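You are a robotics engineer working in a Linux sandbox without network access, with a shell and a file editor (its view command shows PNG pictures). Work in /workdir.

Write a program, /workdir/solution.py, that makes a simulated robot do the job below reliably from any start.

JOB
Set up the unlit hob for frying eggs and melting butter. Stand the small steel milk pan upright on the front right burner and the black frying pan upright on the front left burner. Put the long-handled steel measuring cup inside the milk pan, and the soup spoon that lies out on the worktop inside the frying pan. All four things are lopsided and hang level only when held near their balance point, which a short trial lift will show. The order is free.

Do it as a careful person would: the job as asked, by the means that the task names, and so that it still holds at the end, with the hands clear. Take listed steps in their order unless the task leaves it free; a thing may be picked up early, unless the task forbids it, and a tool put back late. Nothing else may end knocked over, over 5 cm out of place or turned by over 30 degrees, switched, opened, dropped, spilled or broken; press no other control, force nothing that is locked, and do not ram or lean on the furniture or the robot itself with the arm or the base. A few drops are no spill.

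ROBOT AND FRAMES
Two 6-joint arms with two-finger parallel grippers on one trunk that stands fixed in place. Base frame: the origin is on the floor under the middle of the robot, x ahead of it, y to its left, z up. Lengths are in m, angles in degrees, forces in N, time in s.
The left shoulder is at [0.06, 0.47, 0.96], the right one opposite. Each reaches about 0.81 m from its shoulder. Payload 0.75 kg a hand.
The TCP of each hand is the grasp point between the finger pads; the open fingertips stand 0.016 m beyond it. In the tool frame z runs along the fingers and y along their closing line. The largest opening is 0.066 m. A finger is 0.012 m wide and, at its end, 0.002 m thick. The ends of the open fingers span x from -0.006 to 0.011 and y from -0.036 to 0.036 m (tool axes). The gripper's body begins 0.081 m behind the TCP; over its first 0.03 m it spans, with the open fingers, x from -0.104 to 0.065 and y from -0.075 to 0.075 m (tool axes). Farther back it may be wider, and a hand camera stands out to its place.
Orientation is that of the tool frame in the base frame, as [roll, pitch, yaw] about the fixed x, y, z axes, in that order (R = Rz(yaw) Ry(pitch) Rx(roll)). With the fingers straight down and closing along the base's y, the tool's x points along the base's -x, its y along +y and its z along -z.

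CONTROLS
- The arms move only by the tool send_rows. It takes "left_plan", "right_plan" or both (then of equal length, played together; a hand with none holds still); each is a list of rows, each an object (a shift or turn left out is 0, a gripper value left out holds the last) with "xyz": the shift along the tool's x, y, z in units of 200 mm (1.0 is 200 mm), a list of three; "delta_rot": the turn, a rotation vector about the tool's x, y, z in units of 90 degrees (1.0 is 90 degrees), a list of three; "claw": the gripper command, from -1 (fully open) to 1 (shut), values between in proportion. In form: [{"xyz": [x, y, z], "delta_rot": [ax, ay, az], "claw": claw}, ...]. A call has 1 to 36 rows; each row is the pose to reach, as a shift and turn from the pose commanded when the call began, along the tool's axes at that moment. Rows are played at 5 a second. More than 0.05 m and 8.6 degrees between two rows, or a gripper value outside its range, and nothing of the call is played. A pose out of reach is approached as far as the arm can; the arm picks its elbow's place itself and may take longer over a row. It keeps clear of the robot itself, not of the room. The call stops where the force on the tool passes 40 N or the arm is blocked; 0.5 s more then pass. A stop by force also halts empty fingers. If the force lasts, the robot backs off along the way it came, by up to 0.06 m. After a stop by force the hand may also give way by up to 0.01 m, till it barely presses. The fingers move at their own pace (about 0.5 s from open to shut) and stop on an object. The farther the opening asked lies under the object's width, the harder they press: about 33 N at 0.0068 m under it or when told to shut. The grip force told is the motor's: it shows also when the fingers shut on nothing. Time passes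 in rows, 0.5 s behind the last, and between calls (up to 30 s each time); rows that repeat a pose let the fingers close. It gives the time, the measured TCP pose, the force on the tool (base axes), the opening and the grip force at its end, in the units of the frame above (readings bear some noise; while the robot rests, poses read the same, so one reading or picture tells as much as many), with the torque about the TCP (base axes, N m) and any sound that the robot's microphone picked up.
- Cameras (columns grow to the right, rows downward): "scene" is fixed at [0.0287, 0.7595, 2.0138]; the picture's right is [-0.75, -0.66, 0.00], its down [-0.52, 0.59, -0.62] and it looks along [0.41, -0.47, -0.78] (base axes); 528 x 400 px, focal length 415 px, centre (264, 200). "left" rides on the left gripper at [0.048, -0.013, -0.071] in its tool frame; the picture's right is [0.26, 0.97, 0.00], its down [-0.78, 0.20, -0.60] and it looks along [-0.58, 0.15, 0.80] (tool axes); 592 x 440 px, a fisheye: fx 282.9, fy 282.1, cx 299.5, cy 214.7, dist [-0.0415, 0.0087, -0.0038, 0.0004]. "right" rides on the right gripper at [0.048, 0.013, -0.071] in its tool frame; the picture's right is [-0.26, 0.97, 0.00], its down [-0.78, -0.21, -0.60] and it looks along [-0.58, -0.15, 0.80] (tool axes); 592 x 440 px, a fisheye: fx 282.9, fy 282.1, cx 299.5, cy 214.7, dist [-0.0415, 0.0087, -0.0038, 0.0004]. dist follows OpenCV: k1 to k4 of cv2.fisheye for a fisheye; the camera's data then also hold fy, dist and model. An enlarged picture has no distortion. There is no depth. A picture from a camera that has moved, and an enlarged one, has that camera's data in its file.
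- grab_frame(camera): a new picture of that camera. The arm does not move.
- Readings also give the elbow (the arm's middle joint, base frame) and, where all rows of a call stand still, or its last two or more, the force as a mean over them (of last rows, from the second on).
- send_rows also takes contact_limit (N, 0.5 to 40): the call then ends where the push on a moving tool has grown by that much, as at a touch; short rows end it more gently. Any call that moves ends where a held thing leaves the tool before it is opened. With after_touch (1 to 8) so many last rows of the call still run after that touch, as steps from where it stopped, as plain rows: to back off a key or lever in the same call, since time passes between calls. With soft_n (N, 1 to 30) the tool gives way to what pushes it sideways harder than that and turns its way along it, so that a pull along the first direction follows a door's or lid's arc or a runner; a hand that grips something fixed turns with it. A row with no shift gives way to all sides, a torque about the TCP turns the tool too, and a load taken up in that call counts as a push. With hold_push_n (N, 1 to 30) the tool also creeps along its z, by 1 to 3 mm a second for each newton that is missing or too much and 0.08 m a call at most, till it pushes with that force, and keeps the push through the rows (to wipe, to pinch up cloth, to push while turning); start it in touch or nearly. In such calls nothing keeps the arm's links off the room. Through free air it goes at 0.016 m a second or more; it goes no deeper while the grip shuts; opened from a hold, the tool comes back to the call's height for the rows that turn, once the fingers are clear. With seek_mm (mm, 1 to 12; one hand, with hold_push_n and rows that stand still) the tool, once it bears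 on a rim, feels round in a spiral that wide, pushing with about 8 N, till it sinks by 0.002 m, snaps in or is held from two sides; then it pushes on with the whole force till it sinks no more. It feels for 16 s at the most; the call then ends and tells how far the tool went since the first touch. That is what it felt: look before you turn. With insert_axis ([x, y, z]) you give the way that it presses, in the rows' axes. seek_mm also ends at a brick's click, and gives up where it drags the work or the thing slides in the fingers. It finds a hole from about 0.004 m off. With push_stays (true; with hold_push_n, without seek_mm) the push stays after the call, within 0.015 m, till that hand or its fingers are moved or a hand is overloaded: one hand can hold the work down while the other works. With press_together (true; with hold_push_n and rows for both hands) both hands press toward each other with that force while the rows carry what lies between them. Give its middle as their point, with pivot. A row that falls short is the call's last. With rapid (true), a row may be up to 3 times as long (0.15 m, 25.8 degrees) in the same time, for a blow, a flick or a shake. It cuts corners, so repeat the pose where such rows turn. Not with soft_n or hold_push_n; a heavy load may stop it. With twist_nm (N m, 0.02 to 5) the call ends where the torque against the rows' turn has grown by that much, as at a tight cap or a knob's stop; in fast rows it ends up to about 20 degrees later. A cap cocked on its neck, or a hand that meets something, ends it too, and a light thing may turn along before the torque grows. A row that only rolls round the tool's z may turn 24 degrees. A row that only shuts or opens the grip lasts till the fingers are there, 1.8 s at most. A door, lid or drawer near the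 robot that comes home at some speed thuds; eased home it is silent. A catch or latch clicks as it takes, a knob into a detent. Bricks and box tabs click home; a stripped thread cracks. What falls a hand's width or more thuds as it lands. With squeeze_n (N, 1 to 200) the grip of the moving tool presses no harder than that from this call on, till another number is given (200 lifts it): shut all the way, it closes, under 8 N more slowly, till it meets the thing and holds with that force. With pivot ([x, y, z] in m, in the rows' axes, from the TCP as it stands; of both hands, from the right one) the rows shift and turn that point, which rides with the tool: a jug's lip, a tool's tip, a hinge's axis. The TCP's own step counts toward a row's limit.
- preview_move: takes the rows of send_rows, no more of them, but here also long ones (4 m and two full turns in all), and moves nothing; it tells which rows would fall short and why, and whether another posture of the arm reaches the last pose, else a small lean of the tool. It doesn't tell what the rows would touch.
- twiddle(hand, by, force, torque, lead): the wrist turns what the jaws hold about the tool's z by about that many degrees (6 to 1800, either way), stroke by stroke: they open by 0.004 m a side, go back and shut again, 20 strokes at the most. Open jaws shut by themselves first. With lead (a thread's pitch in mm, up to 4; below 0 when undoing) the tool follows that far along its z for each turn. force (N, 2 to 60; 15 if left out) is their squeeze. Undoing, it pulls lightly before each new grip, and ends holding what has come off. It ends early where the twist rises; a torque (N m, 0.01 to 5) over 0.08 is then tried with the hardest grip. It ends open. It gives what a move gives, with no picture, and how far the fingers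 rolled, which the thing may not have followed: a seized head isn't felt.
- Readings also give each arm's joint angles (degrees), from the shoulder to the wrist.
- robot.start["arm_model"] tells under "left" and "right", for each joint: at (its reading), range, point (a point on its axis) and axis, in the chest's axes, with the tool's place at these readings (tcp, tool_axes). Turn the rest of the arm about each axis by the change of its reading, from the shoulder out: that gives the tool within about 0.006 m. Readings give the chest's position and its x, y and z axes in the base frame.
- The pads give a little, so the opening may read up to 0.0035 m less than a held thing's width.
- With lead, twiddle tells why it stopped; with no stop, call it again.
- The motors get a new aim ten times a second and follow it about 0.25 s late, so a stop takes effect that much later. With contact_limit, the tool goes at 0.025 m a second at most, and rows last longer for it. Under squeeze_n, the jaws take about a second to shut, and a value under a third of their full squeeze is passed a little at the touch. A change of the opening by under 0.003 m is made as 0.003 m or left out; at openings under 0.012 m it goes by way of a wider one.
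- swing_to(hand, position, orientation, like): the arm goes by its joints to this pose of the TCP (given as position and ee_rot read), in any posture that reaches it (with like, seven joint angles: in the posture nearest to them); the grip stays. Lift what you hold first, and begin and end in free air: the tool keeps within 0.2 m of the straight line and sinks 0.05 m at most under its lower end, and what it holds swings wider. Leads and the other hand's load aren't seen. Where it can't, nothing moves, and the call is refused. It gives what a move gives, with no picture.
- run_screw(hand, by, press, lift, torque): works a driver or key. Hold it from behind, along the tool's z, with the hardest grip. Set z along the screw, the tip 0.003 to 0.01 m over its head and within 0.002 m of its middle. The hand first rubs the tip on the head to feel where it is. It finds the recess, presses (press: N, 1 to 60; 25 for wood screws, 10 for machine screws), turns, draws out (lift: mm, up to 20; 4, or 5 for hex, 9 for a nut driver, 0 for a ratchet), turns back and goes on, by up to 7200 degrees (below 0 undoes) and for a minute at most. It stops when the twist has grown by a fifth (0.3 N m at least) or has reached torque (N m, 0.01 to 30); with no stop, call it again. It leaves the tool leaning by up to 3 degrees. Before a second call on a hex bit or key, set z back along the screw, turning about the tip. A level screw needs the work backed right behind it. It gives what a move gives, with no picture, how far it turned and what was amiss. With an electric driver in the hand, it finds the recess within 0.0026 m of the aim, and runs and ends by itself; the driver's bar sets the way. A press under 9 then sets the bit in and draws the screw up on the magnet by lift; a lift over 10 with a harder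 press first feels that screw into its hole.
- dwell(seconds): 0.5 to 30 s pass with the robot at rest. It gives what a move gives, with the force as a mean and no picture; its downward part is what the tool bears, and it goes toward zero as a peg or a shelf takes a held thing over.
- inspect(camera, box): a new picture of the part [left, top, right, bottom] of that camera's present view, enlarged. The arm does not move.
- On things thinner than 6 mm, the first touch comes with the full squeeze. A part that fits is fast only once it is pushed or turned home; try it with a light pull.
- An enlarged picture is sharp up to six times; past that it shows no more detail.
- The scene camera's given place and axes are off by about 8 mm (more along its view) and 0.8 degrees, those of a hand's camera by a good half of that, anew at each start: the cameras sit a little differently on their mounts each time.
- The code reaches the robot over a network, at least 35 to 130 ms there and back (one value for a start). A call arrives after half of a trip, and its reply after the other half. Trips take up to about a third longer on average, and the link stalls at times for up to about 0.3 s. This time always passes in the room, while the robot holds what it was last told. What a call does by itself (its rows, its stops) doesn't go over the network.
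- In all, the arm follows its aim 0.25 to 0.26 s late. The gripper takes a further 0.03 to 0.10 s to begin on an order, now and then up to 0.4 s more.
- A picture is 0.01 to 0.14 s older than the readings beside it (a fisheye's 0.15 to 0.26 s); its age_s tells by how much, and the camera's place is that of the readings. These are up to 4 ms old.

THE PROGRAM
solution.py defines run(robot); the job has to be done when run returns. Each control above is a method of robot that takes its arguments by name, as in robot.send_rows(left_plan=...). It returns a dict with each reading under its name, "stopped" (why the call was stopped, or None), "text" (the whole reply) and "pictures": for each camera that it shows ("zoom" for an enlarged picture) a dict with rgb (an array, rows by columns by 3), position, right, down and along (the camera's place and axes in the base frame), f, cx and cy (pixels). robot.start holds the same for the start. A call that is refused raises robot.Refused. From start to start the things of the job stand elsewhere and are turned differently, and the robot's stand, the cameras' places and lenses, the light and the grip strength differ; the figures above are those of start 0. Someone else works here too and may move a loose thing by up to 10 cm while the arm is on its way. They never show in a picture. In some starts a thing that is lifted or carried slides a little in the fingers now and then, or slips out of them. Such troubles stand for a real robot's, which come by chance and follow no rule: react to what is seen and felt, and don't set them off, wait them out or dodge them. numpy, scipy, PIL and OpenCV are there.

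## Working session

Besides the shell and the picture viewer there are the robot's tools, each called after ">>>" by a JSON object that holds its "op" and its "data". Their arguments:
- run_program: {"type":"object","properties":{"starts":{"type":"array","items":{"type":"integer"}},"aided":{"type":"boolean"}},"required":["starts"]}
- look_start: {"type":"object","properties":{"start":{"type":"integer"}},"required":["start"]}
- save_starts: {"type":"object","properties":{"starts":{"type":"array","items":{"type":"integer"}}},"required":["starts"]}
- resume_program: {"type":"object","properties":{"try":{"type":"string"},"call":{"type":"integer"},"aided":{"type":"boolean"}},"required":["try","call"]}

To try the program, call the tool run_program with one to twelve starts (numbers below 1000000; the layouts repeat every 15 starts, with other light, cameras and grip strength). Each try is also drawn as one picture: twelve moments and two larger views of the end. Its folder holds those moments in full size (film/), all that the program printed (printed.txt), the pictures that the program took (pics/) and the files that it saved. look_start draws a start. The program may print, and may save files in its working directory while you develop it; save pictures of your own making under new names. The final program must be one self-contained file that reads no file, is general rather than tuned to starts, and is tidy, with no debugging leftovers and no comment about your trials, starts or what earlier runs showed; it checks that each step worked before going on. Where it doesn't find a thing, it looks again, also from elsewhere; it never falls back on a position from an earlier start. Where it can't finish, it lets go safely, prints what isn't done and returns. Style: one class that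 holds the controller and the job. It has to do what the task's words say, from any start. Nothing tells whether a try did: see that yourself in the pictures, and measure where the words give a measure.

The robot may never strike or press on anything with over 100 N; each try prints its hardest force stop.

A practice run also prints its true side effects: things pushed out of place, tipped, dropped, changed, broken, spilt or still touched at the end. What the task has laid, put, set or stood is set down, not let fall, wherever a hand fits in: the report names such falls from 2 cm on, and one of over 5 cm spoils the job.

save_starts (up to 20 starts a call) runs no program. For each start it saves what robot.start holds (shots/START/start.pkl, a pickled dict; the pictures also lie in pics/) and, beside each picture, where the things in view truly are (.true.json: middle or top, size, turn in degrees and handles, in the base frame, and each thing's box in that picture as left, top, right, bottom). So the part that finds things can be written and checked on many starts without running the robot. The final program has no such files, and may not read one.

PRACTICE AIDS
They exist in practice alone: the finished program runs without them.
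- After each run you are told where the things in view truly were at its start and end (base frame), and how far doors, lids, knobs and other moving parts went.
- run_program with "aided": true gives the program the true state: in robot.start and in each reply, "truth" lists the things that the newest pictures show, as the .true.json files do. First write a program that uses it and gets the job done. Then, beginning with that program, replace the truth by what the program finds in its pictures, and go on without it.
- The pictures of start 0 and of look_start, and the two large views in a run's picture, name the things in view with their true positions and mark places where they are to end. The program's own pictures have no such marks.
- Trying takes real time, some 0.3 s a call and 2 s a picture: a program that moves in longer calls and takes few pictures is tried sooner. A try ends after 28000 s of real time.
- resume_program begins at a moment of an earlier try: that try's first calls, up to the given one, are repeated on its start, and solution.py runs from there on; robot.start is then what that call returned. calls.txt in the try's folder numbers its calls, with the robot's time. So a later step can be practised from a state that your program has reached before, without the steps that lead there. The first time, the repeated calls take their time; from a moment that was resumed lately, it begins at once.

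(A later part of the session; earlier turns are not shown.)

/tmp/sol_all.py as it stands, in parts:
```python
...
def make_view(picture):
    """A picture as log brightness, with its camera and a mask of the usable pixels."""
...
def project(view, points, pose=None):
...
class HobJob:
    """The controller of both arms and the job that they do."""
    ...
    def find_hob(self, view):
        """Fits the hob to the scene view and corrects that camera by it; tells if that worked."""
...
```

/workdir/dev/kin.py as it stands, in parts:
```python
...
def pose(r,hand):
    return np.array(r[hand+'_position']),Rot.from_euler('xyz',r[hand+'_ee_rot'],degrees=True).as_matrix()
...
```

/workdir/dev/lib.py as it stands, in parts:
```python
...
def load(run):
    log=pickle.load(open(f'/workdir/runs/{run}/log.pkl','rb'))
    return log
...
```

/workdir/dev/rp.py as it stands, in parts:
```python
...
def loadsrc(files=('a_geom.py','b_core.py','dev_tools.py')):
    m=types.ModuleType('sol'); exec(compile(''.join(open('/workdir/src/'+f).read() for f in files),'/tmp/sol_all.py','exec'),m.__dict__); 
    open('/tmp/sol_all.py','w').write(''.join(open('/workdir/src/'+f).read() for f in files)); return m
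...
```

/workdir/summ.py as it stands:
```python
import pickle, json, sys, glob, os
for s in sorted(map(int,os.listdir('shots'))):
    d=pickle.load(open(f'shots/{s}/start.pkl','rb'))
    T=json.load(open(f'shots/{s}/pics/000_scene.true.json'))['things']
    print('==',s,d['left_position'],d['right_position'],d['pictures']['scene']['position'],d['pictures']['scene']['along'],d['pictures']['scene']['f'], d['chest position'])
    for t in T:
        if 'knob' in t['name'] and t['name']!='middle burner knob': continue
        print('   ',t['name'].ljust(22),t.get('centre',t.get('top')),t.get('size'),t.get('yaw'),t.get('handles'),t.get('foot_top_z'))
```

```bash
cd /workdir; cat dev/rp.py; echo -----; cat dev/t2.py; echo -----; cat dev/mont.py; ls runs; python3 summ.py | head -100
```

```text
import sys,time,pickle,types
import numpy as np
def loadsrc(files=('a_geom.py','b_core.py','dev_tools.py')):
    m=types.ModuleType('sol'); exec(compile(''.join(open('/workdir/src/'+f).read() for f in files),'/tmp/sol_all.py','exec'),m.__dict__); 
    open('/tmp/sol_all.py','w').write(''.join(open('/workdir/src/'+f).read() for f in files)); return m
class Replay:
    class Refused(Exception): pass
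    def __init__(s,run):
        s.log=pickle.load(open(f'/workdir/runs/{run}/log.pkl','rb')); s.start=s.log[0][2]; s.i=1; s.truth={t['name']:t for t in s.start.get('truth',[])}
    def __getattr__(s,n):
        def f(**k):
            while s.log[s.i][0]!=n: s.i+=1
            r=s.log[s.i][2]; s.i+=1
            for t in r.get('truth',[]) or []: s.truth[t['name']]=t
            return r
        return f
def show(S,view,items,box=None,scale=1.0):
    import cv2
    g=np.exp(view.grey)-12; im=np.clip(255*(np.clip(g,0,None)/255)**0.6,0,255).astype(np.uint8); im=cv2.cvtColor(im,cv2.COLOR_GRAY2BGR)
    im=cv2.resize(im,None,fx=scale,fy=scale,interpolation=cv2.INTER_CUBIC)
    for o,p,col in items:
        if p is None: continue
        px,n,seen=S.silhouette(view,o,p)
        for u,s in zip(px,seen):
            if np.abs(u).max()<5000: cv2.circle(im,tuple(np.round((u+.5)*scale-.5).astype(int)),1,col if s else (255,0,0),-1)
    return im
-----
from rp import *
S=loadsrc()
for run in sys.argv[1:]:
    r=Replay(run); job=S.HobJob(r); view=job.scene_mosaic(); job.find_hob(view)
    b=r.truth['front left burner']['top']; W=job.hob@np.linalg.inv(S.make_pose([b[0],b[1]-0.225,S.WORKTOP]))
    hx,hy=job.hob[:2,3]
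    for name,sh in S.SHAPES.items():
        s=1 if name in('frying pan','soup spoon') else -1
        ys=sorted([hy+s*0.33,s*1.05]); t0=time.time()
        sc,p=S.search_outline([view],sh,job.outlines[name],np.array([hx-0.29,ys[0]]),np.array([hx+0.3,ys[1]]),S.WORKTOP)
        print(run,name,round(sc,2),S.mm(S.gap(W@S.truth_pose(r.truth[name]),p)),round(time.time()-t0,1))
-----
import sys
from PIL import Image
def mont(files,out,cols=2,scale=1.0,gamma=1.0):
    ims=[Image.open(f).convert('RGB') for f in files]
    w=int(max(i.width for i in ims)*scale);h=int(max(i.height for i in ims)*scale)
    rows=(len(ims)+cols-1)//cols
    M=Image.new('RGB',(w*cols,h*rows))
    for k,i in enumerate(ims):
        i=i.resize((int(i.width*scale),int(i.height*scale)),Image.LANCZOS)
        if gamma!=1: i=i.point(lambda v:int(255*(v/255)**gamma))
        M.paste(i,((k%cols)*w,(k//cols)*h))
    M.save(out)
if __name__=='__main__':
    mont(sys.argv[5:],sys.argv[1],int(sys.argv[2]),float(sys.argv[3]),float(sys.argv[4]))
002_start12
003_start0
003_start12
003_start4
004_start1
004_start10
005_start10
== 0 [0.2667, 0.1145, 1.1415] [0.2644, -0.6449, 1.1342] [0.0287 0.7595 2.0138] [ 0.4077 -0.4672 -0.7846] 415.0 [0.0001, 0.0001, 0.9601]
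    milk pan               [0.443, -0.463, 0.959] [0.288, 0.145, 0.098] -172.0 [[0.36, -0.479, 0.986]] [0.91, 1.008]
    front right burner     [0.635, -0.21, 0.957] [0.16, 0.16] -90.0 None None
    frying pan             [0.584, 0.501, 0.948] [0.401, 0.246, 0.076] 178.0 [[0.443, 0.506, 0.966]] [0.91, 0.986]
    front left burner      [0.635, 0.24, 0.957] [0.16, 0.16] -90.0 None None
    measuring cup          [0.433, -0.644, 0.936] [0.165, 0.078, 0.052] 177.0 [[0.384, -0.642, 0.96]] [0.91, 0.962]
    soup spoon             [0.598, 0.754, 0.919] [0.177, 0.045, 0.018] -107.0 [[0.605, 0.778, 0.919]] [0.91, 0.928]
    middle burner knob     [0.498, 0.015, 0.93] None None [[0.498, 0.015, 0.933]] None
    front left burner cap  [0.635, 0.24, 0.938] [0.074, 0.074, 0.008] -90.0 None [0.934, 0.942]
== 1 [0.2825, 0.0671, 1.1409] [0.2273, -0.6807, 1.1332] [0.4685 0.9679 1.8341] [-0.0018 -0.689  -0.7247] 323.6 [-0.0, 0.0001, 0.96]
    milk pan               [0.474, -0.535, 0.959] [0.288, 0.145, 0.098] 152.0 [[0.397, -0.498, 0.986]] [0.91, 1.008]
    front right burner     [0.587, -0.31, 0.957] [0.16, 0.16] -90.0 None None
    frying pan             [0.55, 0.497, 0.948] [0.401, 0.246, 0.076] 90.0 [[0.55, 0.638, 0.966]] [0.91, 0.986]
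    front left burner      [0.585, 0.14, 0.957] [0.16, 0.16] -90.0 None None
    measuring cup          [0.399, -0.783, 0.936] [0.165, 0.078, 0.052] 104.0 [[0.387, -0.736, 0.96]] [0.91, 0.962]
    soup spoon             [0.42, 0.6, 0.919] [0.177, 0.045, 0.018] 0.0 [[0.395, 0.6, 0.919]] [0.91, 0.928]
    middle burner knob     [0.448, -0.085, 0.93] None None [[0.448, -0.085, 0.933]] None
    front left burner cap  [0.585, 0.14, 0.938] [0.074, 0.074, 0.008] -90.0 None [0.934, 0.942]
== 2 [0.2778, 0.0852, 1.1415] [0.2515, -0.659, 1.133] [-0.0928  0.6672  2.0191] [ 0.4219 -0.3998 -0.8137] 385.2 [0.0, 0.0, 0.96]
    milk pan               [0.506, -0.51, 0.959] [0.288, 0.145, 0.098] -5.0 [[0.592, -0.514, 0.986]] [0.91, 1.008]
    front right burner     [0.585, -0.26, 0.957] [0.16, 0.16] -90.0 None None
    frying pan             [0.55, 0.547, 0.948] [0.401, 0.246, 0.076] 90.0 [[0.55, 0.688, 0.966]] [0.91, 0.986]
    front left burner      [0.585, 0.19, 0.957] [0.16, 0.16] -90.0 None None
    measuring cup          [0.468, -0.691, 0.936] [0.165, 0.078, 0.052] -145.0 [[0.428, -0.719, 0.96]] [0.91, 0.962]
    soup spoon             [0.351, 0.702, 0.919] [0.177, 0.045, 0.018] -72.0 [[0.343, 0.726, 0.919]] [0.91, 0.928]
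    front left burner cap  [0.585, 0.19, 0.938] [0.074, 0.074, 0.008] -90.0 None [0.934, 0.942]
== 3 [0.2843, 0.0597, 1.1405] [0.2897, -0.2042, 1.1424] [0.3398 1.0839 2.2129] [ 0.098  -0.6047 -0.7904] 392.4 [-0.0001, 0.0001, 0.9601]
    milk pan               [0.393, -0.528, 0.959] [0.288, 0.145, 0.098] -176.0 [[0.308, -0.538, 0.986]] [0.91, 1.008]
    front right burner     [0.585, -0.31, 0.957] [0.16, 0.16] -90.0 None None
    frying pan             [0.55, 0.497, 0.948] [0.401, 0.246, 0.076] 90.0 [[0.55, 0.638, 0.966]] [0.91, 0.986]
    front left burner      [0.585, 0.14, 0.957] [0.16, 0.16] -90.0 None None
    measuring cup          [0.48, -0.723, 0.936] [0.165, 0.078, 0.052] 48.0 [[0.513, -0.686, 0.96]] [0.91, 0.962]
    soup spoon             [0.372, 0.644, 0.919] [0.177, 0.045, 0.018] -90.0 [[0.372, 0.669, 0.919]] [0.91, 0.928]
    middle burner knob     [0.448, -0.085, 0.93] None None [[0.448, -0.085, 0.933]] None
    front left burner cap  [0.585, 0.14, 0.938] [0.074, 0.074, 0.008] -90.0 None [0.934, 0.942]
    front right burner cap [0.585, -0.31, 0.938] [0.055, 0.055, 0.008] -90.0 None [0.934, 0.942]
== 4 [0.2619, 0.1236, 1.142] [0.2506, -0.6591, 1.1332] [0.3096 0.9281 1.9841] [ 0.107  -0.5572 -0.8235] 294.8 [-0.0, -0.0, 0.96]
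    milk pan               [0.409, -0.476, 0.959] [0.288, 0.145, 0.098] 3.0 [[0.494, -0.469, 0.986]] [0.91, 1.008]
    front right burner     [0.535, -0.26, 0.957] [0.16, 0.16] -90.0 None None
    frying pan             [0.528, 0.52, 0.948] [0.401, 0.246, 0.076] 92.0 [[0.522, 0.661, 0.966]] [0.91, 0.986]
    front left burner      [0.535, 0.19, 0.957] [0.16, 0.16] -90.0 None None
    measuring cup          [0.346, -0.768, 0.936] [0.165, 0.078, 0.052] -166.0 [[0.299, -0.78, 0.96]] [0.91, 0.962]
    soup spoon             [0.309, 0.73, 0.919] [0.177, 0.045, 0.018] 110.0 [[0.318, 0.707, 0.919]] [0.91, 0.928]
    middle burner knob     [0.398, -0.035, 0.93] None None [[0.398, -0.035, 0.933]] None
    front left burner cap  [0.535, 0.19, 0.938] [0.074, 0.074, 0.008] -90.0 None [0.934, 0.942]
    kettle switch          [0.622, -0.683, 0.948] None None [[0.619, -0.679, 0.952]] None
    top cutlery drawer     [0.478, -0.655, 0.775] None None [[0.246, -0.655, 0.79]] None
    left pan support       [0.64, 0.188, 0.938] [0.223, 0.436, 0.038] -90.0 None [0.919, 0.957]
== 5 [0.2633, 0.1209, 1.1413] [0.2459, -0.6643, 1.1344] [0.225  0.9069 1.9366] [ 0.1783 -0.5799 -0.7949] 310.4 [-0.0001, -0.0002, 0.9599]
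    milk pan               [0.448, -0.513, 0.959] [0.288, 0.145, 0.098] -13.0 [[0.532, -0.529, 0.986]] [0.91, 1.008]
    front right burner     [0.535, -0.26, 0.957] [0.16, 0.16] -90.0 None None
    frying pan             [0.5, 0.547, 0.948] [0.401, 0.246, 0.076] 90.0 [[0.5, 0.688, 0.966]] [0.91, 0.986]
    front left burner      [0.535, 0.19, 0.957] [0.16, 0.16] -90.0 None None
    measuring cup          [0.434, -0.747, 0.936] [0.165, 0.078, 0.052] 12.0 [[0.482, -0.737, 0.96]] [0.91, 0.962]
    soup spoon             [0.341, 0.67, 0.919] [0.177, 0.045, 0.018] -90.0 [[0.341, 0.695, 0.919]] [0.91, 0.928]
    middle burner knob     [0.398, -0.035, 0.93] None None [[0.398, -0.035, 0.933]] None
    front left burner cap  [0.535, 0.19, 0.938] [0.074, 0.074, 0.008] -90.0 None [0.934, 0.942]
    kettle switch          [0.622, -0.683, 0.948] None None [[0.619, -0.679, 0.952]] None
    top cutlery drawer     [0.478, -0.655, 0.775] None None [[0.246, -0.655, 0.79]] None
== 6 [0.2577, 0.1325, 1.1429] [0.2677, -0.6408, 1.1344] [0.1044 0.7624 2.0562] [ 0.2972 -0.4324 -0.8513] 327.0 [-0.0001, -0.0001, 0.9599]
    milk pan               [0.407, -0.466, 0.959] [0.288, 0.145, 0.098] -178.0 [[0.322, -0.472, 0.986]] [0.91, 1.008]
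    front right burner     [0.585, -0.21, 0.957] [0.16, 0.16] -90.0 None None
    frying pan             [0.55, 0.597, 0.948] [0.401, 0.246, 0.076] 90.0 [[0.55, 0.738, 0.966]] [0.91, 0.986]
    front left burner      [0.585, 0.24, 0.957] [0.16, 0.16] -90.0 None None
    measuring cup          [0.375, -0.674, 0.936] [0.165, 0.078, 0.052] -170.0 [[0.328, -0.683, 0.96]] [0.91, 0.962]
    soup spoon             [0.339, 0.714, 0.919] [0.177, 0.045, 0.018] 98.0 [[0.343, 0.689, 0.919]] [0.91, 0.928]
    middle burner knob     [0.448, 0.015, 0.93] None None [[0.448, 0.015, 0.933]] None
    front left burner cap  [0.585, 0.24, 0.938] [0.074, 0.074, 0.008] -90.0 None [0.934, 0.942]
    kettle switch          [0.672, -0.633, 0.948] None None [[0.669, -0.629, 0.952]] None
    top cutlery drawer     [0.528, -0.605, 0.775] None None [[0.296, -0.605, 0.79]] None
== 7 [0.2781, 0.0837, 1.1413] [0.2627, -0.1234, 1.1417] [0.0508 0.6419 2.1105] [ 0.3339 -0.3856 -0.8601] 377.2 [-0.0, -0.0002, 0.9598]
    milk pan               [0.398, -0.477, 0.959] [0.288, 0.145, 0.098] 178.0 [[0.313, -0.478, 0.986]] [0.91, 1.008]
    front right burner     [0.585, -0.26, 0.957] [0.16, 0.16] -90.0 None None
    frying pan             [0.55, 0.547, 0.948] [0.401, 0.246, 0.076] 90.0 [[0.55, 0.688, 0.966]] [0.91, 0.986]
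    front left burner      [0.585, 0.19, 0.957] [0.16, 0.16] -90.0 None None
    measuring cup          [0.471, -0.762, 0.936] [0.165, 0.078, 0.052] -47.0 [[0.504, -0.798, 0.96]] [0.91, 0.962]
    soup spoon             [0.348, 0.62, 0.919] [0.177, 0.045, 0.018] 85.0 [[0.346, 0.595, 0.919]] [0.91, 0.928]
    middle burner knob     [0.448, -0.035, 0.93] None None [[0.448, -0.035, 0.933]] None
    front left burner cap  [0.585, 0.19, 0.938] [0.074, 0.074, 0.008] -90.0 None [0.934, 0.942]
    front right burner cap [0.585, -0.26, 0.938] [0.055, 0.055, 0.008] -90.0 None [0.934, 0.942]
== 8 [0.2836, 0.0638, 1.1412] [0.2908, -0.2022, 1.1422] [0.3604 0.6018 2.0535] [ 0.0746 -0.4549 -0.8874] 292.3 [-0.0, 0.0001, 0.9598]
    milk pan               [0.389, -0.55, 0.959] [0.288, 0.145, 0.098] -177.0 [[0.304, -0.558, 0.986]] [0.91, 1.008]
    front right burner     [0.535, -0.31, 0.957] [0.16, 0.16] -90.0 None None
    frying pan             [0.436, 0.404, 0.948] [0.401, 0.246, 0.076] 175.0 [[0.296, 0.416, 0.966]] [0.91, 0.986]
    front left burner      [0.535, 0.14, 0.957] [0.16, 0.16] -90.0 None None
    measuring cup          [0.367, -0.718, 0.936] [0.165, 0.078, 0.052] -166.0 [[0.32, -0.73, 0.96]] [0.91, 0.962]
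    soup spoon             [0.37, 0.6, 0.919] [0.177, 0.045, 0.018] 0.0 [[0.345, 0.6, 0.919]] [0.91, 0.928]
    middle burner knob     [0.398, -0.085, 0.93] None None [[0.398, -0.085, 0.933]] None
    front left burner cap  [0.535, 0.14, 0.938] [0.074, 0.074, 0.008] -90.0 None [0.934, 0.942]
    front right burner cap [0.535, -0.31, 0.938] [0.055, 0.055, 0.008] -90.0 None [0.934, 0.942]
    right pan support      [0.64, -0.308, 0.938] [0.223, 0.436, 0.038] -90.0 None [0.919, 0.957]
    left pan support       [0.64, 0.138, 0.938] [0.223, 0.436, 0.038] -90.0 None [0.919, 0.957]
== 9 [0.2812, 0.0733, 1.141] [0.2687, -0.1085, 1.1412] [0.3634 0.9221 1.9642] [ 0.0426 -0.6034 -0.7963] 317.8 [-0.0001, 0.0, 0.9602]
    milk pan               [0.309, -0.407, 0.959] [0.288, 0.145, 0.098] 95.0 [[0.299, -0.322, 0.986]] [0.91, 1.008]
    front right burner     [0.535, -0.26, 0.957] [0.16, 0.16] -90.0 None None
    frying pan             [0.5, 0.547, 0.948] [0.401, 0.246, 0.076] 90.0 [[0.5, 0.688, 0.966]] [0.91, 0.986]
    front left burner      [0.535, 0.19, 0.957] [0.16, 0.16] -90.0 None None
    measuring cup          [0.328, -0.816, 0.936] [0.165, 0.078, 0.052] -110.0 [[0.311, -0.861, 0.96]] [0.91, 0.962]
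    soup spoon             [0.298, 0.609, 0.919] [0.177, 0.045, 0.018] -79.0 [[0.293, 0.633, 0.919]] [0.91, 0.928]
    middle burner knob     [0.398, -0.035, 0.93] None None [[0.398, -0.035, 0.933]] None
```

View /workdir/runs/005_start10/film.png

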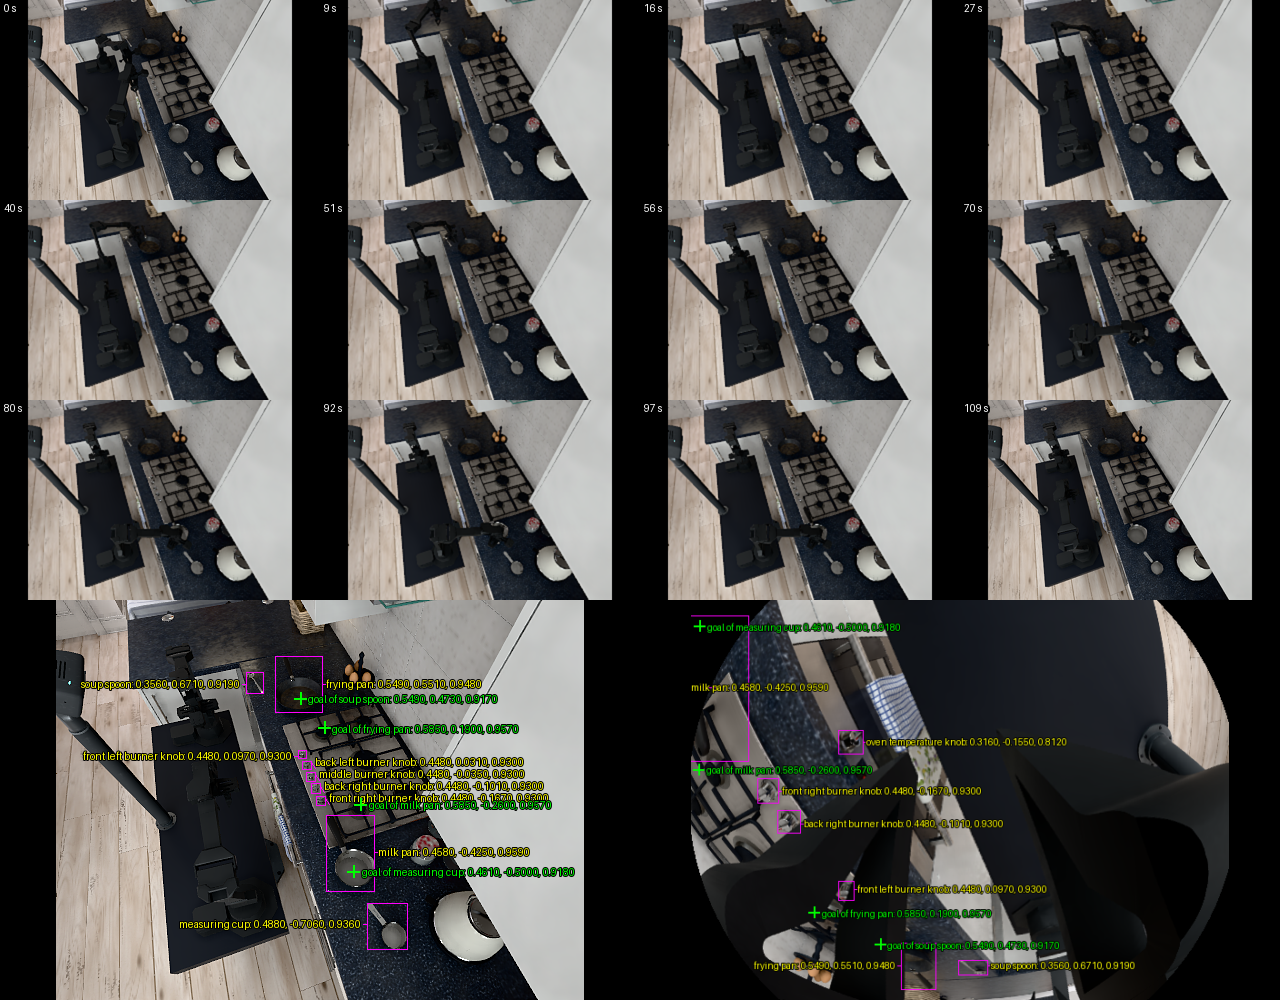

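```bash
cd /workdir; cat runs/005_start10/say.txt | cut -c1-220; python3 - <<'E'
import pickle
l=pickle.load(open('runs/005_start10/log.pkl','rb'))
print(l[0][2]['arm_model'])
print([ (t['name']) for t in l[0][2]['truth']])
print(l[0][2]['truth'][0])
for n,k,r in l:
    if n=='send_rows': print(r['text']); print(r.keys()); break
E
```

```text
hover t 19.4 true [0.4262, 0.5471, 1.0105] aim-read [-0.4 -0.4 11.4 | 0.9 -2.1 0.1] F [9.6, 5.3, 0.0] open 0.0299 0.1 None
     [0.55, 0.547, 0.948] yaw 90.0 tilt 0 [0.91, 0.986] cam err None
pre [1.5 4.4 -9.9 | -1.2 1.5 0.8] t 20.8 true [0.4371, 0.5478, 0.9897] aim-read [1.2 1.2 1.0 | -0.4 -0.6 0.3] F [1.6, 0.8, 5.6] open 0.0299 0.0 None
pre [1.6 0.2 1.5 | 0.0 0.1 -0.1] t 21.6 true [0.4371, 0.552, 0.9784] aim-read [2.6 1.1 2.5 | -0.4 -0.5 0.2] F [-3.7, -2.9, 1.7] open 0.0299 0.1 None
pre [1.3 0.2 3.3 | 0.2 -0.3 -0.2] t 22.4 true [0.4373, 0.552, 0.9766] aim-read [3.9 1.3 5.8 | -0.2 -0.7 0.0] F [-10.3, -6.5, -2.6] open 0.0299 0.1 None
pre [0.0 -0.0 2.1 | 0.3 -0.2 -0.1] t 23.2 true [0.4386, 0.5523, 0.9777] aim-read [3.9 1.2 7.8 | 0.1 -0.9 -0.1] F [-9.1, -5.3, -3.0] open 0.0299 0.0 None
at [-3.2 -0.7 -7.9 | -0.2 1.0 0.9] t 25.6 true [0.4627, 0.5354, 0.9458] aim-read [1.1 -1.0 1.2 | 0.2 -0.5 0.1] F [0.8, 1.5, 5.1] open 0.0299 0.0 None
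at [-0.6 0.4 -1.7 | -0.3 0.4 0.1] t 26.3 true [0.4601, 0.5343, 0.9396] aim-read [0.6 -0.6 -0.2 | -0.1 -0.2 0.1] F [1.7, 2.4, 5.4] open 0.0299 0.1 None
at [0.3 0.3 2.0 | -0.1 -0.2 0.1] t 27.1 true [0.4593, 0.5344, 0.9359] aim-read [0.8 -0.2 1.9 | -0.1 -0.4 0.1] F [-0.2, -2.7, 2.6] open 0.0299 0.1 None
at t 27.9 true [0.4587, 0.5334, 0.9359] aim-read [1.6 1.2 3.9 | 0.0 -0.6 0.3] F [-6.0, -3.6, 1.0] open 0.0299 0.1 None
     [0.55, 0.547, 0.948] yaw 90.0 tilt 0 [0.91, 0.986] cam err None
shut t 29.4 true [0.4592, 0.5332, 0.9364] aim-read [1.1 1.3 3.4 | 0.2 -0.6 0.2] F [-2.8, -2.1, 3.0] open 0.0034 26.0 None
     [0.549, 0.548, 0.948] yaw 90.0 tilt 0 [0.91, 0.986] cam err None
lift t 31.1 true [0.4552, 0.5334, 0.939] aim-read [4.9 1.9 20.7 | 0.7 -2.7 0.5] F [-1.0, -1.3, -11.8] open 0.0031 26.1 None
     [0.546, 0.548, 0.949] yaw 90.0 tilt 1 [0.908, 0.99] cam err None
lift t 32.7 true [0.4565, 0.5352, 0.9539] aim-read [3.6 0.9 25.6 | 1.0 -3.5 0.3] F [1.9, -0.1, -15.1] open 0.0039 25.8 None
     [0.548, 0.551, 0.958] yaw 91.0 tilt 5 [0.904, 1.012] cam err None
lift t 34.4 true [0.4565, 0.5365, 0.9709] aim-read [3.7 0.3 28.4 | 1.1 -3.7 0.3] F [1.7, -0.9, -16.2] open 0.0039 26.0 None
     [0.548, 0.552, 0.974] yaw 91.0 tilt 6 [0.919, 1.03] cam err None
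wait t 40.3 true [0.4573, 0.5373, 0.9735] aim-read [2.9 -0.4 25.8 | 0.9 -3.5 0.4] F [5.0, 1.0, -13.0] open 0.0039 25.8 None
     [0.549, 0.553, 0.977] yaw 91.0 tilt 6 [0.922, 1.033] cam err None
down t 41.7 true [0.4575, 0.5375, 0.971] aim-read [2.8 -0.8 18.4 | 0.5 -3.0 0.3] F [11.2, 6.3, -3.4] open 0.0039 26.5 None
down t 42.6 true [0.4569, 0.5364, 0.9657] aim-read [3.4 -0.1 13.7 | 0.1 -2.4 0.5] F [8.7, 3.4, -1.1] open 0.0039 25.7 None
down t 43.7 true [0.4565, 0.5362, 0.9605] aim-read [3.8 -0.2 9.0 | -0.2 -1.7 0.4] F [1.0, 1.8, 0.7] open 0.0039 25.6 None
down t 44.7 true [0.4572, 0.5358, 0.9527] aim-read [3.1 -0.2 6.9 | -0.2 -1.5 0.4] F [0.8, 1.8, 2.3] open 0.0039 26.5 None
down t 45.6 true [0.458, 0.5357, 0.9438] aim-read [2.3 -0.7 5.9 | -0.1 -1.2 0.4] F [1.9, 1.5, 3.2] open 0.0034 26.0 None
down t 46.6 true [0.459, 0.5356, 0.9365] aim-read [1.3 -0.9 3.3 | -0.2 -0.7 0.3] F [0.2, 1.8, 6.5] open 0.0031 26.5 None
down t 47.6 true [0.4621, 0.5354, 0.936] aim-read [-1.7 -1.3 -6.3 | -0.1 0.6 -0.1] F [-2.7, 3.9, 18.9] open 0.0034 26.4 None
down t 47.6 true [0.4621, 0.5354, 0.936] aim-read [-1.7 -1.3 -6.3 | -0.1 0.6 -0.1] F [-2.7, 3.9, 18.9] open 0.0034 26.4 None
     [0.552, 0.549, 0.948] yaw 90.0 tilt 0 [0.909, 0.987] cam err None
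open t 49.1 true [0.463, 0.5341, 0.9335] aim-read [-2.6 -0.3 -3.8 | 0.4 0.8 -0.4] F [0.0, 0.9, 12.1] open 0.0291 0.1 None
     [0.552, 0.549, 0.948] yaw 90.0 tilt 0 [0.91, 0.986] cam err None
away t 51.4 true [0.4237, 0.5628, 0.9778] aim-read [0.9 2.2 17.1 | 1.1 -2.1 0.0] F [0.4, -1.0, -8.6] open 0.0304 0.2 None
     [0.549, 0.551, 0.948] yaw 89.0 tilt 0 [0.91, 0.986] cam err [0.1 0.4 -1.2 | 0.0 0.1 0.7]
hover t 70.8 true [0.4105, -0.5576, 1.0468] aim-read [-1.8 -0.2 11.9 | -0.2 -2.0 0.3] F [16.7, -2.2, 5.7] open 0.0299 0.0 None
     [0.473, -0.425, 0.959] yaw 90.0 tilt 0 [0.91, 1.008] cam err [-1.4 -0.9 -0.4 | -0.1 -0.1 -0.5]
pre [-1.1 1.3 -0.6 | -0.0 -0.3 0.1] t 72.5 true [0.4148, -0.5517, 1.0079] aim-read [-2.6 1.2 11.0 | -0.1 -2.2 0.6] F [16.1, -4.7, 5.2] open 0.0299 0.1 None
pre [0.3 0.2 0.6 | -0.1 0.2 -0.3] t 73.3 true [0.4134, -0.5506, 1.0067] aim-read [-2.2 1.4 11.6 | -0.1 -2.0 0.3] F [15.1, -4.0, 4.8] open 0.0299 0.1 None
pre [0.9 -0.8 0.6 | -0.2 0.1 -0.3] t 74.1 true [0.4128, -0.5496, 1.0067] aim-read [-1.3 0.6 12.1 | -0.3 -1.9 0.1] F [6.1, -1.7, -3.9] open 0.0299 0.1 None
pre [1.0 -1.2 0.4 | -0.2 0.1 -0.3] t 74.8 true [0.4127, -0.5492, 1.0069] aim-read [-0.3 -0.5 12.6 | -0.6 -1.8 -0.2] F [4.0, -1.3, -3.6] open 0.0299 0.0 None
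at [-0.8 -0.2 -11.4 | 0.4 1.6 0.1] t 77.2 true [0.4145, -0.5502, 0.9687] aim-read [0.2 -1.4 1.3 | -0.1 -0.1 0.3] F [1.4, -0.9, 7.3] open 0.0299 0.1 None
at [-0.5 0.6 0.2 | 0.0 -0.1 -0.4] t 78.0 true [0.4142, -0.551, 0.9571] aim-read [-0.2 -0.8 1.6 | -0.1 -0.1 -0.1] F [0.5, 1.7, 4.8] open 0.0299 0.1 None
at [0.1 0.3 1.4 | -0.0 -0.2 -0.1] t 78.7 true [0.4136, -0.5507, 0.9559] aim-read [-0.1 -0.5 3.1 | -0.1 -0.3 -0.1] F [4.2, -0.8, 6.0] open 0.0299 0.0 None
at t 79.5 true [0.4135, -0.5505, 0.9558] aim-read [0.1 -0.4 4.6 | -0.2 -0.6 -0.0] F [3.9, -1.1, 2.4] open 0.0299 0.0 None
     [0.473, -0.425, 0.959] yaw 90.0 tilt 0 [0.91, 1.008] cam err None
shut t 81.0 true [0.4134, -0.5502, 0.9557] aim-read [0.2 -0.7 4.7 | -0.2 -0.6 0.1] F [-2.5, 0.9, -0.7] open 0.0026 26.0 None
     [0.458, -0.424, 0.959] yaw 95.0 tilt 0 [0.91, 1.008] cam err None
lift t 82.8 true [0.4101, -0.5503, 0.9645] aim-read [3.4 -0.7 16.0 | -0.4 -2.3 -0.0] F [-6.0, 0.9, -11.2] open 0.0026 25.4 None
     [0.455, -0.424, 0.967] yaw 95.0 tilt 2 [0.915, 1.019] cam err None
lift t 84.5 true [0.4106, -0.5505, 0.979] aim-read [2.8 -0.6 21.6 | -0.5 -3.3 -0.2] F [0.4, -0.1, -13.2] open 0.0026 26.2 None
     [0.456, -0.424, 0.981] yaw 95.0 tilt 3 [0.927, 1.034] cam err None
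lift t 86.2 true [0.4116, -0.551, 1.0009] aim-read [1.6 -0.1 19.7 | -0.5 -3.3 -0.3] F [0.3, 0.2, -13.9] open 0.0026 26.0 None
     [0.457, -0.425, 1.003] yaw 95.0 tilt 3 [0.949, 1.056] cam err None
wait t 92.1 true [0.4124, -0.5515, 1.0033] aim-read [0.8 0.4 17.3 | -0.5 -3.0 -0.2] F [4.4, -0.2, -9.5] open 0.0026 26.2 None
     [0.458, -0.425, 1.005] yaw 95.0 tilt 2 [0.952, 1.058] cam err None
down t 93.5 true [0.4141, -0.5519, 0.9993] aim-read [-0.8 0.8 11.2 | -0.3 -2.1 -0.1] F [13.0, -1.3, 0.7] open 0.0026 26.6 None
down t 94.5 true [0.4136, -0.5519, 0.9912] aim-read [-0.3 0.9 9.3 | -0.2 -1.8 -0.1] F [9.3, -1.5, 1.2] open 0.0026 25.8 None
down t 95.4 true [0.4132, -0.5517, 0.9834] aim-read [0.2 0.7 7.1 | -0.2 -1.4 -0.1] F [6.1, -1.3, 2.0] open 0.0026 26.0 None
down t 96.4 true [0.4126, -0.5518, 0.9759] aim-read [0.8 0.8 4.5 | -0.1 -1.0 -0.0] F [2.9, -0.4, 3.4] open 0.0026 25.6 None
down t 97.4 true [0.412, -0.5514, 0.9692] aim-read [1.5 0.5 1.2 | 0.1 -0.9 -0.0] F [1.5, 0.4, 4.4] open 0.0026 26.5 None
down t 98.3 true [0.4126, -0.5517, 0.9577] aim-read [1.0 0.8 2.7 | 0.1 -0.9 -0.0] F [2.0, -0.5, 3.5] open 0.0026 25.9 None
down t 99.3 true [0.4138, -0.5522, 0.955] aim-read [-0.2 1.4 -4.7 | 0.1 -0.0 -0.2] F [5.4, -0.6, 21.0] open 0.0026 25.7 None
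down t 99.3 true [0.4138, -0.5522, 0.955] aim-read [-0.2 1.4 -4.7 | 0.1 -0.0 -0.2] F [5.4, -0.6, 21.0] open 0.0026 25.7 None
     [0.458, -0.425, 0.959] yaw 95.0 tilt 0 [0.91, 1.008] cam err None
open t 101.7 true [0.4138, -0.5521, 0.9553] aim-read [-0.2 1.3 -5.0 | 0.2 0.0 -0.2] F [-0.8, 0.5, -0.6] open 0.0296 0.1 None
     [0.458, -0.425, 0.959] yaw 95.0 tilt 0 [0.91, 1.008] cam err None
away t 104.0 true [0.4116, -0.5511, 1.0146] aim-read [1.1 0.4 15.9 | -0.4 -2.3 -0.2] F [0.1, -1.1, -9.4] open 0.0296 0.0 None
     [0.458, -0.425, 0.959] yaw 95.0 tilt 0 [0.91, 1.008] cam err None
{'left': {'at': [60.32, 21.14, 0.01, 44.7, 0.04, 114.89, 60.18], 'range': [[-175.0, 175.0], [-104.0, 70.0], [0.0, 0.0], [2.0, 178.0], [-175.0, 175.0], [-105.0, 126.0], [-175.0, 175.0]], 'point': [[0.06, 0.47, -0.0481], [0.06, 0.47, 0.0], [0.06, 0.47, 0.0], [0.1411, 0.3278, 0.2583], [0.2314, 0.1692, 0.3402], [0.2766, 0.09, 0.3811], [0.2759, 0.0911, 0.2764]], 'axis': [[0.0, 0.0, -1.0], [0.8688, 0.4952, 0.0], [0.0, 0.0, 0.0], [0.8688, 0.4952, 0.0], [-0.4518, 0.7927, -0.4093], [0.8689, 0.495, -0.0006], [0.0068, -0.0107, 0.9999]], 'slides': [False, False, False, False, False, False, False], 'tcp': [0.2753, 0.0921, 0.1814], 'tool_axes': [[-1.0, 0.0019, 0.006], [0.0019, 0.9999, 0.0107], [-0.006, 0.0107, -0.9999]]}, 'right': {'at': [59.7, 12.15, 0.0, 58.24, 0.01, 110.25, 59.61], 'range': [[-175.0, 175.0], [-104.0, 70.0], [0.0, 0.0], [2.0, 178.0], [-175.0, 175.0], [-105.0, 126.0], [-175.0, 175.0]], 'point': [[0.06, -0.47, -0.048], [0.06, -0.47, 0.0], [0.06, -0.47, 0.0], [0.1212, -0.3652, 0.2807], [0.2163, -0.2025, 0.3479], [0.2638, -0.1212, 0.3814], [0.2632, -0.1222, 0.2767]], 'axis': [[0.0, 0.0, 1.0], [-0.8634, 0.5045, 0.0], [0.0, 0.0, 0.0], [-0.8634, 0.5045, 0.0], [0.4752, 0.8134, 0.3356], [-0.8635,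 0.5044, 0.0001], [-0.0058, -0.0096, -0.9999]], 'slides': [False, False, False, False, False, False, False], 'tcp': [0.2627, -0.1231, 0.1817], 'tool_axes': [[-1.0, -0.0009, 0.005], [-0.001, 1.0, -0.0096], [-0.005, -0.0096, -0.9999]]}}
['milk pan', 'front right burner', 'frying pan', 'front left burner', 'measuring cup', 'soup spoon', 'front left burner knob', 'back left burner knob', 'back right burner knob', 'front right burner knob', 'middle burner knob', 'oven temperature knob', 'oven function knob', 'front left burner cap', 'front right burner cap']
{'name': 'milk pan', 'centre': [0.473, -0.425, 0.959], 'size': [0.288, 0.145, 0.098], 'yaw': 90.0, 'tilt': 0, 'foot_top_z': [0.91, 1.008], 'handles': [[0.47, -0.34, 0.986]]}
t: 19.4
left_position: [0.4349, 0.5561, 1.0168]
left_ee_rot: [-148.0, -2.0, -130.1]
left_contact_force: [9.6, 5.3, 0.0]
left_mean force: [10.66, 5.73, 1.37]
left_ft_torque: [-0.22, 0.21, -0.11]
left_grip_width: 0.0299
left_gripper_force: 0.1
left_joint angles: [-28.1, -2.3, 0.0, 107.0, 32.9, 67.8, 11.7]
left_elbow: [0.102, 0.4919, 1.262]
right_position: [0.0803, -0.197, 1.1333]
right_ee_rot: [179.9, -1.4, -90.2]
right_contact_force: [0.3, 6.6, 2.5]
right_mean force: [0.86, 6.51, 2.82]
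right_ft_torque: [-0.16, -0.03, -0.06]
right_grip_width: 0.066
right_gripper_force: 0.1
right_joint angles: [85.7, -13.8, 0.0, 90.8, 0.0, 104.4, -4.1]
right_elbow: [0.059, -0.483, 1.2659]
left joints allow a turn about the tool's z of: [180.0, -160.0]
chest position: [0.0, 0.0002, 0.96]
chest axes: [[1.0, 0.0, 0.0], [0.0, 1.0, 0.0], [0.0, 0.0, 1.0]]
dict_keys(['stopped', 'text', 't', 'left_position', 'left_ee_rot', 'left_contact_force', 'left_mean force', 'left_ft_torque', 'left_grip_width', 'left_gripper_force', 'left_joint angles', 'left_elbow', 'right_position', 'right_ee_rot', 'right_contact_force', 'right_mean force', 'right_ft_torque', 'right_grip_width', 'right_gripper_force', 'right_joint angles', 'right_elbow', "left joints allow a turn about the tool's z of", 'chest position', 'chest axes', 'truth', 'pictures'])
```

```bash
cd /workdir/dev; cat > t3.py <<'E'
from rp import *
import cv2,json,glob
S=loadsrc()
tiles=[]
for s in range(15):
    st=pickle.load(open(f'/workdir/shots/{s}/start.pkl','rb'))
    class R: start=st
    job=S.HobJob(R); pic=st['pictures']['scene']; v=S.make_view(pic)
    g=cv2.resize(v.grey,None,fx=3,fy=3,interpolation=cv2.INTER_CUBIC); v.grey=g; v.clear=np.ones_like(g); v.focal=v.focal*3; v.centre=(v.centre+.5)*3-.5
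    ok=job.find_hob(v)
    if not ok: print(s,'no hob'); continue
    hx,hy=job.hob[:2,3]
    step=0.004
    X,Y=np.meshgrid(hx+0.42-step*np.arange(190),hy+1.05-step*np.arange(500),indexing='ij')
    px=((S.project(v,np.dstack([X,Y,np.full_like(X,0.91)]))+.5)/3-.5).astype(np.float32)
    im=cv2.remap(pic['rgb'][...,::-1].copy(),px,None,cv2.INTER_LINEAR); im=(255*(im/255.)**0.7).astype(np.uint8)
    for dx in (0,0.1,0.2): 
        r=int((0.42-dx)/step); im[r,::4]=(0,255,255)
    for dy in np.arange(-0.8,0.81,0.2):
        c=int((1.05-dy)/step); im[::4,c]=(0,255,255)
    cv2.putText(im,str(s),(5,20),0,0.7,(0,0,255),2); tiles.append(im); print(s,round(hx,3),round(hy,3),v.pose[:3,3].round(2))
while len(tiles)%3: tiles.append(np.zeros_like(tiles[0]))
cv2.imwrite('/tmp/lay.png',np.vstack([np.hstack(tiles[i:i+3]) for i in range(0,len(tiles),3)]))
E
python3 t3.py
```

```text
0 0.638 0.02 [0.03 0.76 2.01]
1 0.6 -0.092 [0.47 0.97 1.81]
2 0.589 -0.039 [-0.09  0.67  2.01]
3 0.582 -0.091 [0.34 1.08 2.2 ]
4 0.535 -0.035 [0.31 0.93 1.97]
5 0.546 -0.041 [0.22 0.91 1.93]
6 0.584 0.014 [0.1  0.76 2.04]
7 0.598 -0.042 [0.05 0.64 2.1 ]
8 0.535 -0.089 [0.36 0.6  2.06]
9 0.542 -0.041 [0.36 0.92 1.95]
10 0.581 -0.041 [ 0.22 -0.81  2.03]
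11 0.601 -0.014 [0.36 0.75 2.07]
12 0.607 -0.031 [ 0.37 -0.92  1.94]
13 0.531 -0.083 [0.11 0.85 1.87]
14 0.532 0.002 [-0.06 -0.49  2.08]
```

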